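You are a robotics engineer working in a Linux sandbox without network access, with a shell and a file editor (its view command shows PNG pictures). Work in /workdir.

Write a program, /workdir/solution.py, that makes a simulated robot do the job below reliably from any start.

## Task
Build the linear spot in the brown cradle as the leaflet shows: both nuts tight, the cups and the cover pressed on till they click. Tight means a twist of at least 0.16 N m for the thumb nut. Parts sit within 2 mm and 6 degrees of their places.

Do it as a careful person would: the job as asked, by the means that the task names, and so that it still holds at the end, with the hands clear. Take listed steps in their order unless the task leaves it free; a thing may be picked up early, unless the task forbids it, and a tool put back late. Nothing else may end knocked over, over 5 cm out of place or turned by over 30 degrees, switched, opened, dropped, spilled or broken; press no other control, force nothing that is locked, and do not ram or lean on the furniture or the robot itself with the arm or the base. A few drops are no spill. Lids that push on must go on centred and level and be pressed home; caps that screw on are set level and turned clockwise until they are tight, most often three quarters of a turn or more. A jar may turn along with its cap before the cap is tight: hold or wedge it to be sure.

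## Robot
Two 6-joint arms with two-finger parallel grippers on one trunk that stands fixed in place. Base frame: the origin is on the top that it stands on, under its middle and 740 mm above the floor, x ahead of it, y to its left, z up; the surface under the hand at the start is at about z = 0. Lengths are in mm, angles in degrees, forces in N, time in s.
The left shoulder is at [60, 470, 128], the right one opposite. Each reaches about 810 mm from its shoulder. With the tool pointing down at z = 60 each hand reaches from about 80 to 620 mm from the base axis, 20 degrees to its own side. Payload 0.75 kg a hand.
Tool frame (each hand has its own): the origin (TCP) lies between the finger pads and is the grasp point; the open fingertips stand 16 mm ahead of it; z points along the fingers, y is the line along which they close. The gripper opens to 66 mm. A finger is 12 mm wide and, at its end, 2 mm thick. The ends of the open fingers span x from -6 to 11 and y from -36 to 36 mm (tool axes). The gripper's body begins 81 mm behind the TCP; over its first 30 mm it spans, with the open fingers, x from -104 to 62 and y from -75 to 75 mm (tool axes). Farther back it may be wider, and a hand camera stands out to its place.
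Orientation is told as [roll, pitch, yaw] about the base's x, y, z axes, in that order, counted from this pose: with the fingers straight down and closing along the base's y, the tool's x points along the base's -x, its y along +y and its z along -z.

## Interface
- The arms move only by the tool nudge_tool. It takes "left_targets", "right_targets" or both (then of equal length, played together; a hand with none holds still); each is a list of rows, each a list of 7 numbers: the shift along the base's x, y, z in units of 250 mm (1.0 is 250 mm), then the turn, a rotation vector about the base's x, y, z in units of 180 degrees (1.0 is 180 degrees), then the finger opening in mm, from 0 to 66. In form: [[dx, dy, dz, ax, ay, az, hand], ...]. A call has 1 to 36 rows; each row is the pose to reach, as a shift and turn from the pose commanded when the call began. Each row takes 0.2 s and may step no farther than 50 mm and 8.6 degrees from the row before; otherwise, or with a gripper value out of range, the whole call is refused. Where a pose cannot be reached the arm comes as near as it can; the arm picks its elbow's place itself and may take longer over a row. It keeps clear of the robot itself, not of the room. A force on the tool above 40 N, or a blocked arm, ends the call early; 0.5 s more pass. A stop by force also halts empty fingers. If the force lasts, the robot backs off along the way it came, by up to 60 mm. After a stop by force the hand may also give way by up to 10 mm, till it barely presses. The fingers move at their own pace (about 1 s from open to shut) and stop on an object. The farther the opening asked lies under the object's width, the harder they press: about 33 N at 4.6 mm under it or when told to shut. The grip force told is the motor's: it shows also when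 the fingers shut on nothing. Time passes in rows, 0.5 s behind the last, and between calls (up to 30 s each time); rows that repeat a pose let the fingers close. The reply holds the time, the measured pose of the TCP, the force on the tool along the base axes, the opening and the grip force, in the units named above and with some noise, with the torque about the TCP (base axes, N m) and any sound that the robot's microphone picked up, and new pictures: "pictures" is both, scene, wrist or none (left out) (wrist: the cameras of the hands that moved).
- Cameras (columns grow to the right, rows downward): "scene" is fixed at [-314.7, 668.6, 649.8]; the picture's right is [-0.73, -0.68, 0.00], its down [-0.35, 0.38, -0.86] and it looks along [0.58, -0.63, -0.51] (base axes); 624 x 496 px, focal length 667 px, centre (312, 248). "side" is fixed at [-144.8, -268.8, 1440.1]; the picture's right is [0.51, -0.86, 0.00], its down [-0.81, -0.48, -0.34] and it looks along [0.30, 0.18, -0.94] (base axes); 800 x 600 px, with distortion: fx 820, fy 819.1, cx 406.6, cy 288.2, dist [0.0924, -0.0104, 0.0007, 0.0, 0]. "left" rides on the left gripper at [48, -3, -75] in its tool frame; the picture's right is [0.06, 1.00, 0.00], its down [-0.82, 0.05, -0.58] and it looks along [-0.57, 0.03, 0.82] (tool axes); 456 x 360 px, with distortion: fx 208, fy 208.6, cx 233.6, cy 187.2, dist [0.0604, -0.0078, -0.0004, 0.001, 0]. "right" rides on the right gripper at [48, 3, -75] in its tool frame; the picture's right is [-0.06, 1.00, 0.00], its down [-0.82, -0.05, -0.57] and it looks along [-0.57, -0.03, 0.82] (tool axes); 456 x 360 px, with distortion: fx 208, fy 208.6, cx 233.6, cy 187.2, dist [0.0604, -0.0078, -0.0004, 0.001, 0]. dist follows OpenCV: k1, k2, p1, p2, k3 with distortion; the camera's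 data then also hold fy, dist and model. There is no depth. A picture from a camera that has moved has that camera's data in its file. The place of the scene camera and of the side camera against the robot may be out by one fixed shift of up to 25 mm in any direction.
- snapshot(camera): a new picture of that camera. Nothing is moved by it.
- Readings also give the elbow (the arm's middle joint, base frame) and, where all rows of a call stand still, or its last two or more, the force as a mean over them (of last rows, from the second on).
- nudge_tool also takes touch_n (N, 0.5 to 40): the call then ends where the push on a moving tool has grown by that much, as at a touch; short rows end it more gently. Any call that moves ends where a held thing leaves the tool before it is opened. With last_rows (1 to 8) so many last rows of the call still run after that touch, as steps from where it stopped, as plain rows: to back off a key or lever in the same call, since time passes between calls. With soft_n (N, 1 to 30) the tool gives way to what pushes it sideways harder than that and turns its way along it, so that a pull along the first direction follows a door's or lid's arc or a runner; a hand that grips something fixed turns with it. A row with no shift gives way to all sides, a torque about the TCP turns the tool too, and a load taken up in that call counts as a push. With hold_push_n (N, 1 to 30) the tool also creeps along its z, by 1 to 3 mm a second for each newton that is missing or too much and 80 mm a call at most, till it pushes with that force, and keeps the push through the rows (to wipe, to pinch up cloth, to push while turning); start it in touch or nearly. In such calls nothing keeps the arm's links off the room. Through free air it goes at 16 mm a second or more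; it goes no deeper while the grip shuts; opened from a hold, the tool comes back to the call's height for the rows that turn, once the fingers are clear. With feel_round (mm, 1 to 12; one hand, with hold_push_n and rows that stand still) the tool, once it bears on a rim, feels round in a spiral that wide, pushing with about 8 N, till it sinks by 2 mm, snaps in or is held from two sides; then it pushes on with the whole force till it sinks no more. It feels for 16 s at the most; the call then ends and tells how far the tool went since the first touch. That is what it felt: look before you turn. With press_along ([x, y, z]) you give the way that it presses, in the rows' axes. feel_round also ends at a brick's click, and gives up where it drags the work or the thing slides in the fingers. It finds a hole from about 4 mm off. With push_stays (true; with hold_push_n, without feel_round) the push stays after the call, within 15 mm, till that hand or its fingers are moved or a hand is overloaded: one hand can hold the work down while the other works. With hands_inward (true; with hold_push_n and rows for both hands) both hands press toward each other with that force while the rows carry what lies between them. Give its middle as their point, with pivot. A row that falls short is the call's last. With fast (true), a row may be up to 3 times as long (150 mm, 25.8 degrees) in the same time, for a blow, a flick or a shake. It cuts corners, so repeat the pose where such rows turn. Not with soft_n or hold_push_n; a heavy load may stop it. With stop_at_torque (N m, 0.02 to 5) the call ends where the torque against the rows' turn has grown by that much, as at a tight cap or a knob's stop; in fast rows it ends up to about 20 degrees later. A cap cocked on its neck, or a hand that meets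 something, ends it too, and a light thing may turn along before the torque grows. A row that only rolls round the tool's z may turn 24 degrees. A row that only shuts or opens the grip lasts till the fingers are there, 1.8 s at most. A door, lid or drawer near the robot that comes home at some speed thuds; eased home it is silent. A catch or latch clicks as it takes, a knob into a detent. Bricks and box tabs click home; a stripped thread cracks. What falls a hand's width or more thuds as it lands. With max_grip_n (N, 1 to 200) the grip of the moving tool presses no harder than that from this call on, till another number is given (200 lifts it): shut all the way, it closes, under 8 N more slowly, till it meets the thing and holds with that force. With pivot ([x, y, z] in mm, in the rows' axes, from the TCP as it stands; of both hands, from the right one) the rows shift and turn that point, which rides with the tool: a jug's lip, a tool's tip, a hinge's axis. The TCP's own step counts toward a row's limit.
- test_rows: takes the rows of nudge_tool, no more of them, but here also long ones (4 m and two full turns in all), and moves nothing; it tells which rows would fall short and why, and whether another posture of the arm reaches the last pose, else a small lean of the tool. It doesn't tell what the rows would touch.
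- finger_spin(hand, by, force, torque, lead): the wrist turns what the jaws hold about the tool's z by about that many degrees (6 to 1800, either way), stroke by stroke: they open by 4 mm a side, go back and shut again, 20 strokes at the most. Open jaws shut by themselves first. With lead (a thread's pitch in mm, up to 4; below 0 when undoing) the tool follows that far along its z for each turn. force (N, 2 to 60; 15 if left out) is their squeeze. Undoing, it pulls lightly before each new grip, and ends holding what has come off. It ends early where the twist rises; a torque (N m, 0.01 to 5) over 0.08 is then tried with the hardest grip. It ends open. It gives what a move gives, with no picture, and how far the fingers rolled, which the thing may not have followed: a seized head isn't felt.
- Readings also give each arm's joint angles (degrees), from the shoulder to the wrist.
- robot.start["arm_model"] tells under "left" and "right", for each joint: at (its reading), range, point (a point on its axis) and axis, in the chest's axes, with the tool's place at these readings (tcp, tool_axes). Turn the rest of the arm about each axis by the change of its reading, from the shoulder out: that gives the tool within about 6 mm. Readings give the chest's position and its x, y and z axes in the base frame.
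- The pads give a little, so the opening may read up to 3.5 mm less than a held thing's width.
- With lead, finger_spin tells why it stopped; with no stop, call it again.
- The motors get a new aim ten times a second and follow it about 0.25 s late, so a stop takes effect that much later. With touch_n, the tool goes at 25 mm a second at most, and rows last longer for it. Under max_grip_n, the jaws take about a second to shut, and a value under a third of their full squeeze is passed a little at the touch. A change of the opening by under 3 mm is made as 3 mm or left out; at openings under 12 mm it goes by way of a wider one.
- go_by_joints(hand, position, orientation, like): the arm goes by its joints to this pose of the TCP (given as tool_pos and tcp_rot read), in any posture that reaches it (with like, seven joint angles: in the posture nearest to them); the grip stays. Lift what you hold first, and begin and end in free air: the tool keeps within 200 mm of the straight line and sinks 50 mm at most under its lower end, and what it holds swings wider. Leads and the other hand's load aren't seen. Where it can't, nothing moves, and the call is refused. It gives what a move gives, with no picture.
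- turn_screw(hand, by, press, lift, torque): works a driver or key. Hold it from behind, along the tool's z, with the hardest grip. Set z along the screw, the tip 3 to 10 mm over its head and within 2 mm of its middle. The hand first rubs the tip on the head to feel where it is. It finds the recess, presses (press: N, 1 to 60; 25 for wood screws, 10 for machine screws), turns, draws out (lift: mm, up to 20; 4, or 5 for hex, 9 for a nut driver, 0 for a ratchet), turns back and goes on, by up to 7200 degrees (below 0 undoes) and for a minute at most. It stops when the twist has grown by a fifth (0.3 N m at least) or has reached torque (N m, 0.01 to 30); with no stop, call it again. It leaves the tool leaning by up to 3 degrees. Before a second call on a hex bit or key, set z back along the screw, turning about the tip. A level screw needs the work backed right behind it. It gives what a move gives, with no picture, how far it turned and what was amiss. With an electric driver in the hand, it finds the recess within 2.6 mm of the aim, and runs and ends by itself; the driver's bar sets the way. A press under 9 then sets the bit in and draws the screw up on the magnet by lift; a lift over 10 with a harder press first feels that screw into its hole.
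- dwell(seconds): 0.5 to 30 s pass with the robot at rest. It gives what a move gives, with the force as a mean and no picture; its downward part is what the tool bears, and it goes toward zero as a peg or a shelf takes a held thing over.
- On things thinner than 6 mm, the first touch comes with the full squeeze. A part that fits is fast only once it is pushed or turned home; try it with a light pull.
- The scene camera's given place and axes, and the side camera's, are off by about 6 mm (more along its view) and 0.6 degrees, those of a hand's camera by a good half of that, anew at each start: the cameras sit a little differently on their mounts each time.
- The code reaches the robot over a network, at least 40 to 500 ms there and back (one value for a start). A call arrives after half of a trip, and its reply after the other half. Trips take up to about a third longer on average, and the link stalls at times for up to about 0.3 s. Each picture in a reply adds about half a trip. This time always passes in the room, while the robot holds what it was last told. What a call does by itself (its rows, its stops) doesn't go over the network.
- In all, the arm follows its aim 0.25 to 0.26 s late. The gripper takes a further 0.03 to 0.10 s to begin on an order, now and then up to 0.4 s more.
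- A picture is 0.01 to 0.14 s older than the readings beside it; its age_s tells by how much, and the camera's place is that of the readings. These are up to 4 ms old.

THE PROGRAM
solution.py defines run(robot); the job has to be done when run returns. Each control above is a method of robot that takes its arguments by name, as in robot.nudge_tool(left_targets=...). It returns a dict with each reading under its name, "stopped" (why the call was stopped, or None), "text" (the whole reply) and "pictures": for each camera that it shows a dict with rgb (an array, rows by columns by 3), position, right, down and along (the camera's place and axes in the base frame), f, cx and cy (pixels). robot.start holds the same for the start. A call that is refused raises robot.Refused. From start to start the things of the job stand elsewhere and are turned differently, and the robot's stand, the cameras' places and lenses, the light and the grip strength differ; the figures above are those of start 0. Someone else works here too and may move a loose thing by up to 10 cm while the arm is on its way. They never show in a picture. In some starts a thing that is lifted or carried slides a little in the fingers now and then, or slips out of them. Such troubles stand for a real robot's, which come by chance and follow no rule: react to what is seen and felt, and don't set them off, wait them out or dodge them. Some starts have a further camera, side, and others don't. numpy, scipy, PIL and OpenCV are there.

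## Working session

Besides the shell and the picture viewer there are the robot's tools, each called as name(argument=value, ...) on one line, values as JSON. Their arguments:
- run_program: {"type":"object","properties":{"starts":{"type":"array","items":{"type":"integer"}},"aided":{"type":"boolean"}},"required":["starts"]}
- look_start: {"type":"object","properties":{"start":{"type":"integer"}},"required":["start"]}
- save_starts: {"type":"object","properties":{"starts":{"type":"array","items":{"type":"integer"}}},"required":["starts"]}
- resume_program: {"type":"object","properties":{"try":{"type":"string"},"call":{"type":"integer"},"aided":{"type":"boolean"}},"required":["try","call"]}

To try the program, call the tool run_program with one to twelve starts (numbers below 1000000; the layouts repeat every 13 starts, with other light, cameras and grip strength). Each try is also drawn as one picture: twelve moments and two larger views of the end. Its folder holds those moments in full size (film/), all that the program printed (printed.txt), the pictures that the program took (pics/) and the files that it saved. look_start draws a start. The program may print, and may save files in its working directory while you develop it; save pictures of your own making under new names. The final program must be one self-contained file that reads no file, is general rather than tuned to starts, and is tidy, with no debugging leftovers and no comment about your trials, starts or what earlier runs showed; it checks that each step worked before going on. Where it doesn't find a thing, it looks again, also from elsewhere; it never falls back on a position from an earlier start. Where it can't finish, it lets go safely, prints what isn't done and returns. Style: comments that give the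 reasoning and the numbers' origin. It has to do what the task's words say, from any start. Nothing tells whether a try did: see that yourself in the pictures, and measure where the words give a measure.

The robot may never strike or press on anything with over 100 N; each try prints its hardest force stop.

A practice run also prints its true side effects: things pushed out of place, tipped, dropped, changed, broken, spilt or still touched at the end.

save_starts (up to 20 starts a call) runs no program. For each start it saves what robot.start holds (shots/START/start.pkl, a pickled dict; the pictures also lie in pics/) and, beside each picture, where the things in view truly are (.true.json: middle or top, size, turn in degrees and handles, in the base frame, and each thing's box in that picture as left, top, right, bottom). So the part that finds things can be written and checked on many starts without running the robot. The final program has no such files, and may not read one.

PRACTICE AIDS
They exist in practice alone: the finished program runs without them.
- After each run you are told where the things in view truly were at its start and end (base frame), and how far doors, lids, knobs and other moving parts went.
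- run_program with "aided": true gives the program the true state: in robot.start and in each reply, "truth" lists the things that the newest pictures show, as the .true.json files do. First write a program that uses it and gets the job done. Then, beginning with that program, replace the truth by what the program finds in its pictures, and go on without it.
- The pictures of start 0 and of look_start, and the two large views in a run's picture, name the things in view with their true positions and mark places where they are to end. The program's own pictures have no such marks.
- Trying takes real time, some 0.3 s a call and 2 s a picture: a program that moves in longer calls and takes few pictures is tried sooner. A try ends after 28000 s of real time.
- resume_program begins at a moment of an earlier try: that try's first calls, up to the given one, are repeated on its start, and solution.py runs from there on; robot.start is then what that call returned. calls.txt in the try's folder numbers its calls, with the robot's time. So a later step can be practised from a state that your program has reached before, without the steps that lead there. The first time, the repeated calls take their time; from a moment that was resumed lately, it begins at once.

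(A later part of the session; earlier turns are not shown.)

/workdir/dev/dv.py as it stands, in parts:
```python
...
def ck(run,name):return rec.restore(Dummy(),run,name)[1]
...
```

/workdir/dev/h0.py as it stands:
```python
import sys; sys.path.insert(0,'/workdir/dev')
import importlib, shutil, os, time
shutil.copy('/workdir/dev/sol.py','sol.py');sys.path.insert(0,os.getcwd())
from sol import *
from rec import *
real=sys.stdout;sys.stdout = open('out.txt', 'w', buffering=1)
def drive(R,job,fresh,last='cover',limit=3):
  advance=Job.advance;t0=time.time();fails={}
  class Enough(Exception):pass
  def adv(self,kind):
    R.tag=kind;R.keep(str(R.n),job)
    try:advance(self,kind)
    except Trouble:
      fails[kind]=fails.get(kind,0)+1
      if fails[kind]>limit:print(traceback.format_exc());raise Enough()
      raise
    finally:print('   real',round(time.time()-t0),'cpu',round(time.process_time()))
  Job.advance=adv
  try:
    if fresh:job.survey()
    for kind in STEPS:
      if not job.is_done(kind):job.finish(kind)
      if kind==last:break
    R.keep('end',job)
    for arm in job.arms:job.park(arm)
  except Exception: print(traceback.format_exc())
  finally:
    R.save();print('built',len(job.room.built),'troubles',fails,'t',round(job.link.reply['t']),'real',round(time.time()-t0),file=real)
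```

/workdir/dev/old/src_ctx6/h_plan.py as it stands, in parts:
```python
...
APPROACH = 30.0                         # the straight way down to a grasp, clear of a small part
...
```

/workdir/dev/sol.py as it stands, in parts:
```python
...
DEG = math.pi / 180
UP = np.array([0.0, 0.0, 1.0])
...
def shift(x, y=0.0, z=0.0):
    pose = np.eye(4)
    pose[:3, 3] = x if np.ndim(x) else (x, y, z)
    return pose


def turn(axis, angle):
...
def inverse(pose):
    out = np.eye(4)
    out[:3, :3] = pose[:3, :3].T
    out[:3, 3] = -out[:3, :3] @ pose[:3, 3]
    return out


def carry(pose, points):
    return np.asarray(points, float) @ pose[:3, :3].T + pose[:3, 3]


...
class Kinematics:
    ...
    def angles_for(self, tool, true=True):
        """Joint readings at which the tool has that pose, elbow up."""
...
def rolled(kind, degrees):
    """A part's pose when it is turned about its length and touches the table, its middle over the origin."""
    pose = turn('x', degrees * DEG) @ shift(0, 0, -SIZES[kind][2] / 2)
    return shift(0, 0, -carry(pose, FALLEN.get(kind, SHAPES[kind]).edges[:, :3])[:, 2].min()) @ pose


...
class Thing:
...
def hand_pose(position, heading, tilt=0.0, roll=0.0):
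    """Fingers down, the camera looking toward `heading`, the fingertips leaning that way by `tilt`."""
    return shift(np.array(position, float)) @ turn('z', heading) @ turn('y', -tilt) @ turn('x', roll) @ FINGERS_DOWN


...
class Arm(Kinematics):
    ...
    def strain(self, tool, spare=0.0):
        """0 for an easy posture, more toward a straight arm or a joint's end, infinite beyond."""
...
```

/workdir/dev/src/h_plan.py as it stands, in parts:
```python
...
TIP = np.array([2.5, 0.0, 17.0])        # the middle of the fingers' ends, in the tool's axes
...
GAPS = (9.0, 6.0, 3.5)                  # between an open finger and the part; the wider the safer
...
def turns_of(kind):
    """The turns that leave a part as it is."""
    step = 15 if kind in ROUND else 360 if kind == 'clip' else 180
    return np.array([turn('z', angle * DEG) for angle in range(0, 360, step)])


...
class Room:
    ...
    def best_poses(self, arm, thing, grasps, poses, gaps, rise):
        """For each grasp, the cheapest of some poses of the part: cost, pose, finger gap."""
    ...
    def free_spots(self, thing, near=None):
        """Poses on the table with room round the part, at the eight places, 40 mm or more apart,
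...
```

```bash
cd /workdir/dev; grep -n "^def rolled" -A12 src/*.py | cut -d- -f3-; sed -n 1,58p src/h_plan.py; cat > t65.py <<'E'
from dv import *
job=ck('067_start94','1143');room=job.room
def mk(p,ax):
    lean=math.acos(ax[2])/DEG;r=rolled('lens',lean);a0=math.atan2(r[1,2],r[0,2])
    P=turn('z',math.atan2(ax[1],ax[0])-a0)@r;P[:3,3]=p;return Thing('lens',P)
room.loose=[t for t in room.loose if t.kind!='lens']
for th in(mk((116.8,127.9,10.4),(-.84,-.54,0)),mk((242,63,5.9),(-.44,.74,.51))):
  room.loose.append(th)
  for swing in (80,60):
    kind='lens';height=15
    lean = math.acos(np.clip(th.pose[2, 2], -1, 1)) / DEG;swing = min(swing, lean - 10)
    lie, leaning = rolled(kind, lean), rolled(kind, lean - swing)
    tools = [hand_pose(carry(lie, (0, 0, 0.6 * height)), heading * DEG, tilt * DEG) @ shift(UP * 2 - TIP) for heading, tilt in ((90, 48), (-90, 48 - swing))]
    grasps = [(0.0, inverse(lie) @ tool) for tool in tools]
    spots = room.free_spots(th, th.pose[:3, 3]) + room.free_spots(th)
    goals = [spot @ spin @ leaning for spot in spots for spin in turns_of(kind)]
    for arm in job.arms:
        print(lean,swing,arm.side,[x[0] for x in room.best_poses(arm,th,grasps,[th.pose],GAPS,APPROACH)],[x[0] for x in room.best_poses(arm,th,grasps,goals,(3.,),APPROACH)],[(arm.strain(th.pose@g,2),np.round(arm.angles_for(th.pose@g)/DEG)) for _,g in grasps])
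  room.loose.remove(th)
E
python t65.py
```

```text
src/d_parts.py:132:def rolled(kind, degrees):
    """A part's pose when it is turned about its length and touches the table, its middle over the origin."""
    pose = turn('x', degrees * DEG) @ shift(0, 0, -SIZES[kind][2] / 2)
    return shift(0, 0, -carry(pose, FALLEN.get(kind, SHAPES[kind]).edges[:, :3])[:, 2].min()) @ pose


def lies_of(kind):
    """How a part can come to rest after a fall: upright, on its side or, if round, upside down.
    A lens can also lie on its taper."""
    if kind in ROUND:
        sides = [rolled(kind, lean) for lean in ((90, 59) if kind == 'lens' else (90,))]
        turned = [turn('z', yaw * DEG) @ lie for lie in sides for yaw in range(0, 360, 30)]
        return [np.eye(4), rolled(kind, 180)] + turned


# --------------------------------------------------------------------------------------
# Planning: what stands in the way, and how to reach, see and carry things past it.
# --------------------------------------------------------------------------------------
TIP = np.array([2.5, 0.0, 17.0])        # the middle of the fingers' ends, in the tool's axes
# The mast, and each arm's foot plate and column, as the pictures show them.
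COLUMN = Shape().post(60, 0, 100, 0, 22).post(60, 0, 80, 0, 200)
ROBOT = (Shape().post(0, 0, 52, 0, 45).post(0, 0, 36, 0, 100).post(-16, 0, 40, 0, 900)
         .join(COLUMN, shift(0, 470)).join(COLUMN, shift(0, -470)))
# The height of the fingertips over a part's underside. They stay above what it is set on.
GRIP_HEIGHTS = {'sink': 14, 'bar': 0.8, 'strip': 0.0, 'carrier': 2, 'nut': 2.5,
                'lens': 7.8, 'cup': 7, 'clip': 5, 'cover': 20}
GAPS = (9.0, 6.0, 3.5)                  # between an open finger and the part; the wider the safer


def outline_balls(kind):
    """Points on a part's hull, for its way past other things."""
    length, width, height = SIZES[kind]
    ends = {'sink': (-135, 135), 'clip': (-6.4, 33)}.get(kind, (-length / 2, length / 2))
    along = np.linspace(*ends, 2 + int(length / 25))
    return np.array([(x, y, z, 0) for x in along for y in (-width / 2, width / 2) for z in (0, height)])


def turns_of(kind):
    """The turns that leave a part as it is."""
    step = 15 if kind in ROUND else 360 if kind == 'clip' else 180
    return np.array([turn('z', angle * DEG) for angle in range(0, 360, step)])


def alike(tool, other):
    """Compared at a point high up and off the axis, two tool poses agree in place, lean and roll."""
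    return math.dist(carry(tool, (20, 0, -100)), carry(other, (20, 0, -100))) < 12


def grasps_of(thing, to_fit):
    """Tool poses in the part's frame, each with a cost. The pads stay upright; the tool leans only
    along them. Its tip's edge is level at 5 degrees. A nut to be fitted has to be on the roll axis.
    As a last resort a clip is fetched by its back and its coil; at its place there is no room for that."""
    kind, height = thing.kind, GRIP_HEIGHTS[thing.kind]
    if kind == 'nut' and to_fit:
        return [(0.0, hand_pose((0, 0, height + TIP[2]), 0.0))]
    if kind in ('bar', 'strip') and thing.pose[2, 3] > 5:
        height = -2.0
    # Cost, place along the part, height and heading. Off its middle, a heavy part turns between the pads.
    spots = [(0, 0, height, 0)]
    if is_long(kind):
        spots += [((x / (12 if kind in ('sink', 'bar') else 20)) ** 2, x, height, 0) for x in (-15, 15, -30, 30)]
    if kind == 'clip':
        spots += [(0, 0, height, 180)] + ([] if to_fit else [(5, COIL / 2, 3, 90), (5, COIL / 2, 3, 270)])
    return [(cost + abs(tilt - 5) / 12,
             hand_pose((x, 0, z + 0.07 * abs(tilt - 5)), heading * DEG, tilt * DEG) @ shift(-TIP))
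            for tilt in (-19, -11, -3, 5, 13, 21, 29) for cost, x, z, heading in spots]


# One arm's way to take a part from one pose to another without letting go. `gap` is the room
# between each open finger and the part.
Transfer = collections.namedtuple('Transfer', 'cost arm grasp source goal gap')
90.0 80 left [inf, inf] [0.0, 0.5347967343440608] [(1.5996934437599113, array([-100.,   32.,   98.,   29.,   89., -146.])), (0.0, array([-96.,  24., 105.,  22.,  76.,  40.]))]
90.0 80 right [inf, inf] [0.0, 0.006881237838950852] [(0.16018024428416586, array([ 99.,  44.,  76., -57.,  56., 100.])), (0.1596610576419852, array([  95.,   44.,   68.,  -34.,   59., -101.]))]
90.0 60 left [inf, inf] [0.0, 0.5245073656899785] [(1.5996934437599113, array([-100.,   32.,   98.,   29.,   89., -146.])), (0.0, array([-87.,  15., 113.,   9.,  61.,  53.]))]
90.0 60 right [inf, inf] [0.0, 0.006393219350092027] [(0.16018024428416586, array([ 99.,  44.,  76., -57.,  56., 100.])), (2.5727047933016687, array([  89.,   51.,   49.,  -10.,   75., -121.]))]
59.33617025761403 49.33617025761403 left [inf, inf] [0.0, 0.5347967343440608] [(4.950770819487804, array([ -69.,   12.,  136.,  148.,   18., -159.])), (inf, array([-65.,  23.,  98.,  -3.,  59., 174.]))]
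59.33617025761403 49.33617025761403 right [inf, inf] [0.0, 0.06420718617880418] [(inf, array([ 82.,  76.,  12., -36., 129., 129.])), (2.740910444089969, array([ 72.,  52.,  45.,  -1.,  85., -48.]))]
59.33617025761403 49.33617025761403 left [inf, inf] [0.0, 0.5347967343440608] [(4.950770819487804, array([ -69.,   12.,  136.,  148.,   18., -159.])), (inf, array([-65.,  23.,  98.,  -3.,  59., 174.]))]
59.33617025761403 49.33617025761403 right [inf, inf] [0.0, 0.06420718617880418] [(inf, array([ 82.,  76.,  12., -36., 129., 129.])), (2.740910444089969, array([ 72.,  52.,  45.,  -1.,  85., -48.]))]
```

```bash
cd /workdir; ls -la solution.py dev/old/tidy_064.py; wc -l dev/old/tidy_064.py dev/src/*; cat dev/mk.sh
```

```text
-rw-r--r-- 1 agent agent 115348 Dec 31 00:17 dev/old/tidy_064.py
-rw-r--r-- 1 agent agent   2033 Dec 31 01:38 solution.py
  2183 dev/old/tidy_064.py
    94 dev/src/a_geom.py
   314 dev/src/b_vision.py
   153 dev/src/c_arm.py
   169 dev/src/d_parts.py
    72 dev/src/e_calib.py
   308 dev/src/f_motion.py
   139 dev/src/g_find.py
   237 dev/src/h_plan.py
   784 dev/src/i_job.py
  4453 total
#!/bin/bash
cd /workdir/dev; cat src/[a-z]_*.py > sol.py; [ -n "$1" ] && cat h0.py $1 > ../solution.py; python -m pyflakes sol.py 2>/dev/null; true
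```

```bash
cd /workdir/dev; diff -ru old/src_ctx14b src | head -400
```

```text
diff -ru old/src_ctx14b/i_job.py src/i_job.py
--- old/src_ctx14b/i_job.py	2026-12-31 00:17:53.662848789 +0000
+++ src/i_job.py	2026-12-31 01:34:49.962579385 +0000
@@ -57,6 +57,7 @@
         self.first_hold = None          # and how it lay in the fingers then
         self.last_seen = {}             # kind: where a part went missing
         self.searches = 0
+        self.suspects = []              # lenses whose cells have looked empty
 
     @property
     def cradle(self):
@@ -484,6 +485,9 @@
         self.park(arm.other)
         self.travel(arm, shift(0, 0, APPROACH) @ tool, 66)
         picture, camera = self.steadied(arm.look(), goal[:3, 3], self.room.stack())
+        self.count_lenses([picture])
+        if self.suspects:
+            raise Trouble('a lens has left its cell')
         tool = picture.pose @ inverse(camera) @ tool
         arm.go(shift(0, 0, 7) @ tool, opening, step=6)
         arm.settle(tool, TIP, 0.5, 5 * DEG)
@@ -531,6 +535,8 @@
         ends = [(end * SIZES[thing.kind][0] / 2, 0, 0) for end in (-1, 0, 1)]
         thing.pose = goal
         for pictures in self.inspections(thing, goal, lookers):
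+            if thing.kind == 'cup':
+                self.count_lenses(pictures)
             views = [self.steadied(picture, goal[:3, 3], self.room.stack(thing)) for picture in pictures]
             fit = best_fit(views, thing.shape, guesses, spread(1.5, 1.5), gather(self.room.things(thing)))
             off = carry(inverse(goal) @ fit.pose, ends)
@@ -555,6 +561,65 @@
         self.follow_stack(pictures, thing.pose[:3, 3])
         note('  sink at', gap_of(self.room.built[0].pose, self.cradle)[[0, 1, 5]])
 
+    # ---- A jolt can throw lenses out of their cells till the cups are pressed on ----
+    def cup_over(self, lens):
+        return next((thing for thing in self.room.things()
+                     if thing.kind == 'cup' and math.dist(thing.pose[:2, 3], lens.pose[:2, 3]) < 12), None)
+
+    def open_lenses(self):
+        built = self.room.built
+        return [thing for thing in built if thing.kind == 'lens' and self.cup_over(thing) not in built]
+
+    def is_gone(self, lens, picture):
+        """A lens is half as bright again as the table, an empty cell darker than the table. The points
+        lie in the cell's mouth, or on the lens's top, which a cup shows up to 36 degrees off its axis."""
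+        cup, eye = self.cup_over(lens), picture.pose[:3, 3]
+        points = carry(lens.pose, [(x, y, 15 if cup else 6) for x in (0, -3, 3) for y in (0, -3, 3)])
+        pixels = picture.project(carry(inverse(picture.pose), points))
+        beside = gather([thing for thing in self.room.things(lens) if thing.kind in ROUND and thing is not cup])
+        shown = picture.shows(pixels).all() and not beside.hides(points, eye, 1.5).any()
+        steep = cup is None or unit(eye - points[0])[2] > math.cos(36 * DEG)
+        return shown and steep and np.median(picture.sample(pixels[None])[..., 1]) < 0.95 * picture.arm.table_colour[1]
+
+    def count_lenses(self, pictures):
+        self.suspects += [lens for lens in self.open_lenses() for picture in pictures if self.is_gone(lens, picture)]
+
+    def clear_away(self, thing):
+        """Takes a part off the assembly and sets it on the table."""
+        options = self.room.transfers([thing], self.room.free_spots(thing), APPROACH, False)[0]
+        if not any(options):
+            raise Trouble('neither arm can take the %s off' % thing.kind)
+        if thing in self.room.set_on:
+            self.loosen(thing)
+        transfer = min(filter(None, options), key=lambda transfer: transfer.cost)
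+        self.take(thing, transfer)
+        self.set_down(transfer.arm, transfer.goal)
+
+    def review(self, lens):
+        """A near look at a bare cell. Its lens may be seated, gone, or lie on it any way up."""
+        mouth = shift(carry(lens.pose, (0, 0, 6)))
+        pictures = self.look_round(mouth[:3, 3] + 7 * UP, 140, 0.8)
+        doubt, known = spread((2, 2, 0.4), (1, 1, 10)), self.room.solids(lens)
+        seated = likeliest(pictures, 'lens', [lens.pose], doubt, known)
+        strayed = likeliest(pictures, 'lens', mouth @ lies_of('lens'), doubt, known)
+        note('  review', self.link.robot.n, lens.pose[:3, 3], [self.is_gone(lens, picture) for picture in pictures], seated.score, gap_of(seated.pose, lens.pose), strayed.score, strayed.pose[:3, 3], strayed.pose[:3, 2])
+        if any(self.is_gone(lens, picture) for picture in pictures):
+            self.room.built.remove(lens)
+        elif strayed.score > max(0.62, seated.score + 0.05):
+            self.room.built.remove(lens)
+            self.room.loose.append(strayed)
+
+    def review_lenses(self):
+        """Bares the doubtful cells and looks at all bare ones, since the same jolt has hit them."""
+        for lens in self.open_lenses():
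+            cup = self.cup_over(lens)
+            if cup in self.room.loose or (cup and lens in self.suspects):
+                self.clear_away(cup)
+        for lens in self.open_lenses():
+            if self.cup_over(lens) is None:
+                self.review(lens)
+        self.suspects = []
+
     # ---- The order of work ----
     def places(self, kind):
         step, base = STEPS[kind], self.cradle
@@ -642,10 +707,12 @@
 
     def advance(self, kind):
         """All cups are set on before the first is pressed: a jolt could throw a bare lens out of its cell."""
-        if self.goals(kind):
+        if self.suspects:
+            self.review_lenses()
+        elif self.goals(kind):
             self.bring(kind)
         else:
-            self.fasten(self.room.set_on[0])
+            self.fasten(next(thing for thing in self.room.set_on if thing.kind == kind))
 
     def put_back(self, arm):
         """A part that is still held goes to where it lay, or to a free place if that was on the assembly."""
@@ -690,6 +757,8 @@
         """Each part may need a second hand, a press and a second try, and a few more turns are spare."""
         reason = None
         for _ in range(4 * len(STEPS[kind].places) + 6):
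+            if kind == 'cup' and not self.is_done('lens'):
+                self.finish('lens')
             try:
                 self.advance(kind)
             except Trouble as trouble:
```

```bash
cd /workdir/dev; cp old/tidy_064.py ../solution.py; cat src/h_plan.py; cat t65.py
```

```text
# --------------------------------------------------------------------------------------
# Planning: what stands in the way, and how to reach, see and carry things past it.
# --------------------------------------------------------------------------------------
TIP = np.array([2.5, 0.0, 17.0])        # the middle of the fingers' ends, in the tool's axes
# The mast, and each arm's foot plate and column, as the pictures show them.
COLUMN = Shape().post(60, 0, 100, 0, 22).post(60, 0, 80, 0, 200)
ROBOT = (Shape().post(0, 0, 52, 0, 45).post(0, 0, 36, 0, 100).post(-16, 0, 40, 0, 900)
         .join(COLUMN, shift(0, 470)).join(COLUMN, shift(0, -470)))
# The height of the fingertips over a part's underside. They stay above what it is set on.
GRIP_HEIGHTS = {'sink': 14, 'bar': 0.8, 'strip': 0.0, 'carrier': 2, 'nut': 2.5,
                'lens': 7.8, 'cup': 7, 'clip': 5, 'cover': 20}
GAPS = (9.0, 6.0, 3.5)                  # between an open finger and the part; the wider the safer


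def outline_balls(kind):
    """Points on a part's hull, for its way past other things."""
    length, width, height = SIZES[kind]
    ends = {'sink': (-135, 135), 'clip': (-6.4, 33)}.get(kind, (-length / 2, length / 2))
    along = np.linspace(*ends, 2 + int(length / 25))
    return np.array([(x, y, z, 0) for x in along for y in (-width / 2, width / 2) for z in (0, height)])


def turns_of(kind):
    """The turns that leave a part as it is."""
    step = 15 if kind in ROUND else 360 if kind == 'clip' else 180
    return np.array([turn('z', angle * DEG) for angle in range(0, 360, step)])


def alike(tool, other):
    """Compared at a point high up and off the axis, two tool poses agree in place, lean and roll."""
    return math.dist(carry(tool, (20, 0, -100)), carry(other, (20, 0, -100))) < 12


def grasps_of(thing, to_fit):
    """Tool poses in the part's frame, each with a cost. The pads stay upright; the tool leans only
    along them. Its tip's edge is level at 5 degrees. A nut to be fitted has to be on the roll axis.
    As a last resort a clip is fetched by its back and its coil; at its place there is no room for that."""
    kind, height = thing.kind, GRIP_HEIGHTS[thing.kind]
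    if kind == 'nut' and to_fit:
        return [(0.0, hand_pose((0, 0, height + TIP[2]), 0.0))]
    if kind in ('bar', 'strip') and thing.pose[2, 3] > 5:
        height = -2.0
    # Cost, place along the part, height and heading. Off its middle, a heavy part turns between the pads.
    spots = [(0, 0, height, 0)]
    if is_long(kind):
        spots += [((x / (12 if kind in ('sink', 'bar') else 20)) ** 2, x, height, 0) for x in (-15, 15, -30, 30)]
    if kind == 'clip':
        spots += [(0, 0, height, 180)] + ([] if to_fit else [(5, COIL / 2, 3, 90), (5, COIL / 2, 3, 270)])
    return [(cost + abs(tilt - 5) / 12,
             hand_pose((x, 0, z + 0.07 * abs(tilt - 5)), heading * DEG, tilt * DEG) @ shift(-TIP))
            for tilt in (-19, -11, -3, 5, 13, 21, 29) for cost, x, z, heading in spots]


# One arm's way to take a part from one pose to another without letting go. `gap` is the room
# between each open finger and the part.
Transfer = collections.namedtuple('Transfer', 'cost arm grasp source goal gap')


class Room:
    def __init__(self, arms):
        self.arms = arms
        self.fixed, self.built, self.loose = [], [], []
        self.set_on = []                # parts at their places that are not yet fast or checked
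        self.failed = []                # tool poses at which a part could not be taken

    def things(self, without=None):
        return [thing for thing in self.fixed + self.built + self.set_on + self.loose if thing is not without]

    def stack(self, without=None):
        return [thing for thing in self.built + self.set_on if thing is not without]

    def solids(self, without=None):
        shape = gather(self.things(without)).join(ROBOT, weight=0)
        for cradle in self.fixed[:1]:
            shape.join(Shape().solid(-145, 145, -40, 50, 0, PLATE_TOP), cradle.pose, 0)
        return shape

    @staticmethod
    def clearance(solids, poses, balls, others=None):
        """For each tool pose, the least gap from its balls to the solids and to the other balls."""
        poses = np.array(poses)
        centres = np.einsum('nij,mj->nmi', poses[:, :3, :3], balls[:, :3]) + poses[:, None, :3, 3]
        gaps = solids.distance(centres)
        for *centre, radius in () if others is None else others:
            gaps = np.minimum(gaps, np.linalg.norm(centres - centre, axis=2) - radius - 15)
        return (gaps - balls[:, 3]).min(1)

    @staticmethod
    def balls_of(arm):
        frames = arm.chain(arm.angles)
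        balls = hand_balls(arm.opening) if arm.held is None else np.vstack([hand_balls(arm.width), arm.held_balls()])
        return np.vstack([moved(frames[-1], balls), arm_balls(frames)[3:]])

    def best_poses(self, arm, thing, grasps, poses, gaps, rise):
        """For each grasp, the cheapest of some poses of the part: cost, pose, finger gap."""
        solids = self.solids(thing)
        options = list(itertools.product(range(len(grasps)), poses))
        strains = [max(arm.strain(shift(0, 0, z) @ at @ grasps[index][1], 2) for z in (0, rise))
                   for index, at in options]
        options = [(strain, *option) for strain, option in zip(strains, options) if strain < math.inf]
        best = [(math.inf, None, 0)] * len(grasps)
        for gap in gaps if options else ():
            tools = [at @ grasps[index][1] for _, index, at in options]
            balls = hand_balls(SIZES[thing.kind][1] + 2 * gap)
            fingers = self.clearance(solids, tools, balls[balls[:, 3] == 0])
            body = self.clearance(solids, tools, balls[balls[:, 3] > 0])
            for (strain, index, at), tool, finger, bulk in zip(options, tools, fingers, body):
                cost = strain + (gaps[0] - gap) / 3 + max(0, 7 - finger) ** 2 / 10 + max(0, 25 - bulk) ** 2 / 50
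                cost += 2 * sum(alike(tool, other) for other in self.failed)
                if finger > -1.0 and bulk > 6 and cost < best[index][0]:
                    best[index] = (cost, at, gap)
        return best

    def transfers(self, things, goals, rise, to_fit=True):
        """The cheapest direct transfer, or None, for each part (rows) and goal (columns)."""
        table, turns = [[None] * len(goals) for _ in things], turns_of(things[0].kind)
        for arm in self.arms:
            grasps = grasps_of(things[0], to_fit)
            places = [self.best_poses(arm, things[0], grasps, goal @ turns, (3.0,), rise) for goal in goals]
            for row, thing in zip(table, things):
                picks = self.best_poses(arm, thing, grasps, thing.pose @ turns, GAPS, APPROACH)
                for column, place in enumerate(places):
                    for (extra, grasp), (pick_cost, source, gap), (cost, goal, _) in zip(grasps, picks, place):
                        cost = extra + pick_cost + 1.5 * cost
                        if cost < (row[column].cost if row[column] else math.inf):
                            row[column] = Transfer(cost, arm, grasp, source, goal, gap)
        return table

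    def free_spots(self, thing, near=None):
        """Poses on the table with room round the part, at the eight places, 40 mm or more apart,
        that both arms reach best, or that lie nearest to a point."""
        points = [arm.shoulder for arm in self.arms] if near is None else [near]
        yaws = (0,) if thing.kind in ROUND else range(0, 360, 45)
        spots = [lying(x, y, yaw * DEG) for x in range(100, 480, 15) for y in range(-450, 451, 15) for yaw in yaws]
        gaps = self.clearance(self.solids(thing), spots, outline_balls(thing.kind))
        costs = [max(math.dist(spot[:2, 3], point[:2]) for point in points) + 6 * max(0, 35 - gap)
                 for spot, gap in zip(spots, gaps)]
        spots, places = [spots[index] for index in np.argsort(costs) if gaps[index] > 15], []
        for spot in spots:
            if len(places) < 8 and all(math.dist(spot[:2, 3], place) > 40 for place in places):
                places.append(tuple(spot[:2, 3]))
        if not places:
            raise Trouble('no free place for the ' + thing.kind)
        return [spot for spot in spots if tuple(spot[:2, 3]) in places]

    def detour(self, thing, goal, rise):
        """A transfer to a place on the table from which a direct one is possible. Its cost is that of both."""
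        spots = self.free_spots(thing)
        there = self.transfers([thing], spots, APPROACH, False)[0]
        onward = [row[0] for row in self.transfers([Thing(thing.kind, spot) for spot in spots], [goal], rise)]
        both = [first._replace(cost=first.cost + second.cost)
                for first, second in zip(there, onward) if first and second]
        return min(both, key=lambda transfer: transfer.cost, default=None)

    def righting(self, thing, swing):
        """A transfer that turns a fallen part by so many degrees, from where it drops onto its next
        face. A round one turns about the pads' axis, with the tool leaning by 48 degrees at one end:
        farther, the gripper's body would touch the table. For a long one the hand leans sideways."""
        kind, (_, width, height) = thing.kind, SIZES[thing.kind]
        lean = math.acos(np.clip(thing.pose[2, 2], -1, 1)) / DEG
        swing = min(swing, lean - 10)
        lie, leaning = rolled(kind, lean), rolled(kind, lean - swing)
        if kind in ROUND:
            tools = [hand_pose(carry(lie, (0, 0, 0.6 * height)), heading * DEG, tilt * DEG) @ shift(UP * 2 - TIP)
                     for heading, tilt in ((90, 48), (-90, 48 - swing))]
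        else:
            tools = [hand_pose((0, 0, width - 10), heading * DEG, 5 * DEG) @ shift(-TIP) for heading in (0, 180)]
        grasps = [(0.0, inverse(lie) @ tool) for tool in tools]
        sources = thing.pose @ turns_of(kind) if lean > 135 else [thing.pose]
        spots = self.free_spots(thing, thing.pose[:3, 3]) + self.free_spots(thing)
        goals = [spot @ spin @ leaning for spot in spots for spin in turns_of(kind)]
        options = [Transfer(pick_cost + cost, arm, grasp, source, goal, gap) for arm in self.arms
                   for (_, grasp), (pick_cost, source, gap), (cost, goal, _)
                   in zip(grasps, self.best_poses(arm, thing, grasps, sources, GAPS, APPROACH),
                          self.best_poses(arm, thing, grasps, goals, (3.0,), APPROACH))]
        best = min(options, key=lambda transfer: transfer.cost)
        return best if best.cost < math.inf else None

    def route(self, arm, goal, opening):
        """Poses from where the hand is to a goal: up, across and down. The way is as low as the
        things allow, so that what slips out does not fall far, but it clears a loose part that
        was moved unseen."""
        balls = hand_balls(max(opening, arm.width))
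        if arm.held is not None:
            balls = np.vstack([hand_balls(arm.width), arm.held_balls()])
        solids, others, start = self.solids(arm.held), self.balls_of(arm.other), arm.tool
        ends = self.clearance(solids, [start, goal], balls, others)
        depth = start[2, 3] - moved(start, balls)[:, 2].min()
        best = (-math.inf, None)
        for height in (45, 70, 95, 125, 160, 200):
            up, over = arm.raised(start, height + depth), arm.raised(goal, height + depth)
            middle = (arm.polar(up) + arm.polar(over)) / 2
            for radius in (None, 400, 300):
                bend = [] if radius is None else [arm.from_polar(np.r_[middle[0], radius, middle[2:]])]
                stops = [up, *bend, over]
                across = [pose for a, b in zip(stops, stops[1:]) for pose in arm.path(b, a, 12)]
                legs = (arm.path(up, start, 12), across, arm.path(goal, over, 12))
                if any(arm.strain(pose, -3) == math.inf for leg in legs for pose in leg[::2]):
                    continue
                needed = (min(10, ends[0] - 2), min(10, ends.max()), min(10, ends[1] - 2))
                margin = min(self.clearance(solids, leg, balls, others).min() - need for leg, need in zip(legs, needed))
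                if margin > best[0]:
                    stops = [start, *stops, goal]
                    best = (margin, [pose for a, b in zip(stops, stops[1:]) if np.abs(a - b).max() > 0.01
                                     for pose in arm.path(b, a)])
                if margin >= 0:
                    return best[1]
        if best[0] < -6:
            raise Trouble('no free way for the %s arm' % arm.side)
        return best[1]

    def viewpoint(self, arm, target, ways, distance, others=None, seed=0):
        """A tool pose from which the camera sees a point, clear of its own fingers and the other
        hand, as nearly as can be from one of the given directions and at the given distance."""
        others = self.balls_of(arm.other) if others is None else others
        random, options = np.random.default_rng(seed), []
        for _ in range(2500):
            way = unit(ways[random.integers(len(ways))])
            toward = unit(way + random.normal(0, 0.25, 3))
            away = distance * random.uniform(0.9, 1.5)
            tilt, swing = random.uniform(-15, 45) * DEG, random.uniform(-math.pi, math.pi)
            tool = hand_pose((0, 0, 0), swing, tilt)
            camera = tool @ arm.camera_on_tool()
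            x, y, z = -toward @ camera[:3, :3]
            # The part of the picture above the fingers, with a margin for the target's size.
            if z > 0 and abs(x / z) < 0.6 and -0.6 < y / z < -0.28:
                tool[:3, 3] = target + toward * away - camera[:3, 3]
                sight = target + toward * np.linspace(25, away, 12)[:, None]
                hidden = (np.linalg.norm(sight[:, None] - others[:, :3], axis=2) < others[:, 3] + 6).any()
                cost = arm.strain(tool, 3) / 3 + 12 * (1 - way @ toward) + 4 * (away / distance - 1) + abs(x / z)
                if tool[2, 3] > 62 and cost < math.inf and not hidden:
                    options.append((cost, tool))
        options.sort(key=lambda option: option[0])
        gaps = self.clearance(self.solids(), [tool for _, tool in options], hand_balls(66), others) if options else ()
        return next((tool for (_, tool), gap in zip(options, gaps) if gap > 14), None)
from dv import *
job=ck('067_start94','1143');room=job.room
def mk(p,ax):
    lean=math.acos(ax[2])/DEG;r=rolled('lens',lean);a0=math.atan2(r[1,2],r[0,2])
    P=turn('z',math.atan2(ax[1],ax[0])-a0)@r;P[:3,3]=p;return Thing('lens',P)
room.loose=[t for t in room.loose if t.kind!='lens']
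for th in(mk((116.8,127.9,10.4),(-.84,-.54,0)),mk((242,63,5.9),(-.44,.74,.51))):
  room.loose.append(th)
  for swing in (80,60):
    kind='lens';height=15
    lean = math.acos(np.clip(th.pose[2, 2], -1, 1)) / DEG;swing = min(swing, lean - 10)
    lie, leaning = rolled(kind, lean), rolled(kind, lean - swing)
    tools = [hand_pose(carry(lie, (0, 0, 0.6 * height)), heading * DEG, tilt * DEG) @ shift(UP * 2 - TIP) for heading, tilt in ((90, 48), (-90, 48 - swing))]
    grasps = [(0.0, inverse(lie) @ tool) for tool in tools]
    spots = room.free_spots(th, th.pose[:3, 3]) + room.free_spots(th)
    goals = [spot @ spin @ leaning for spot in spots for spin in turns_of(kind)]
    for arm in job.arms:
        print(lean,swing,arm.side,[x[0] for x in room.best_poses(arm,th,grasps,[th.pose],GAPS,APPROACH)],[x[0] for x in room.best_poses(arm,th,grasps,goals,(3.,),APPROACH)],[(arm.strain(th.pose@g,2),np.round(arm.angles_for(th.pose@g)/DEG)) for _,g in grasps])
  room.loose.remove(th)
```

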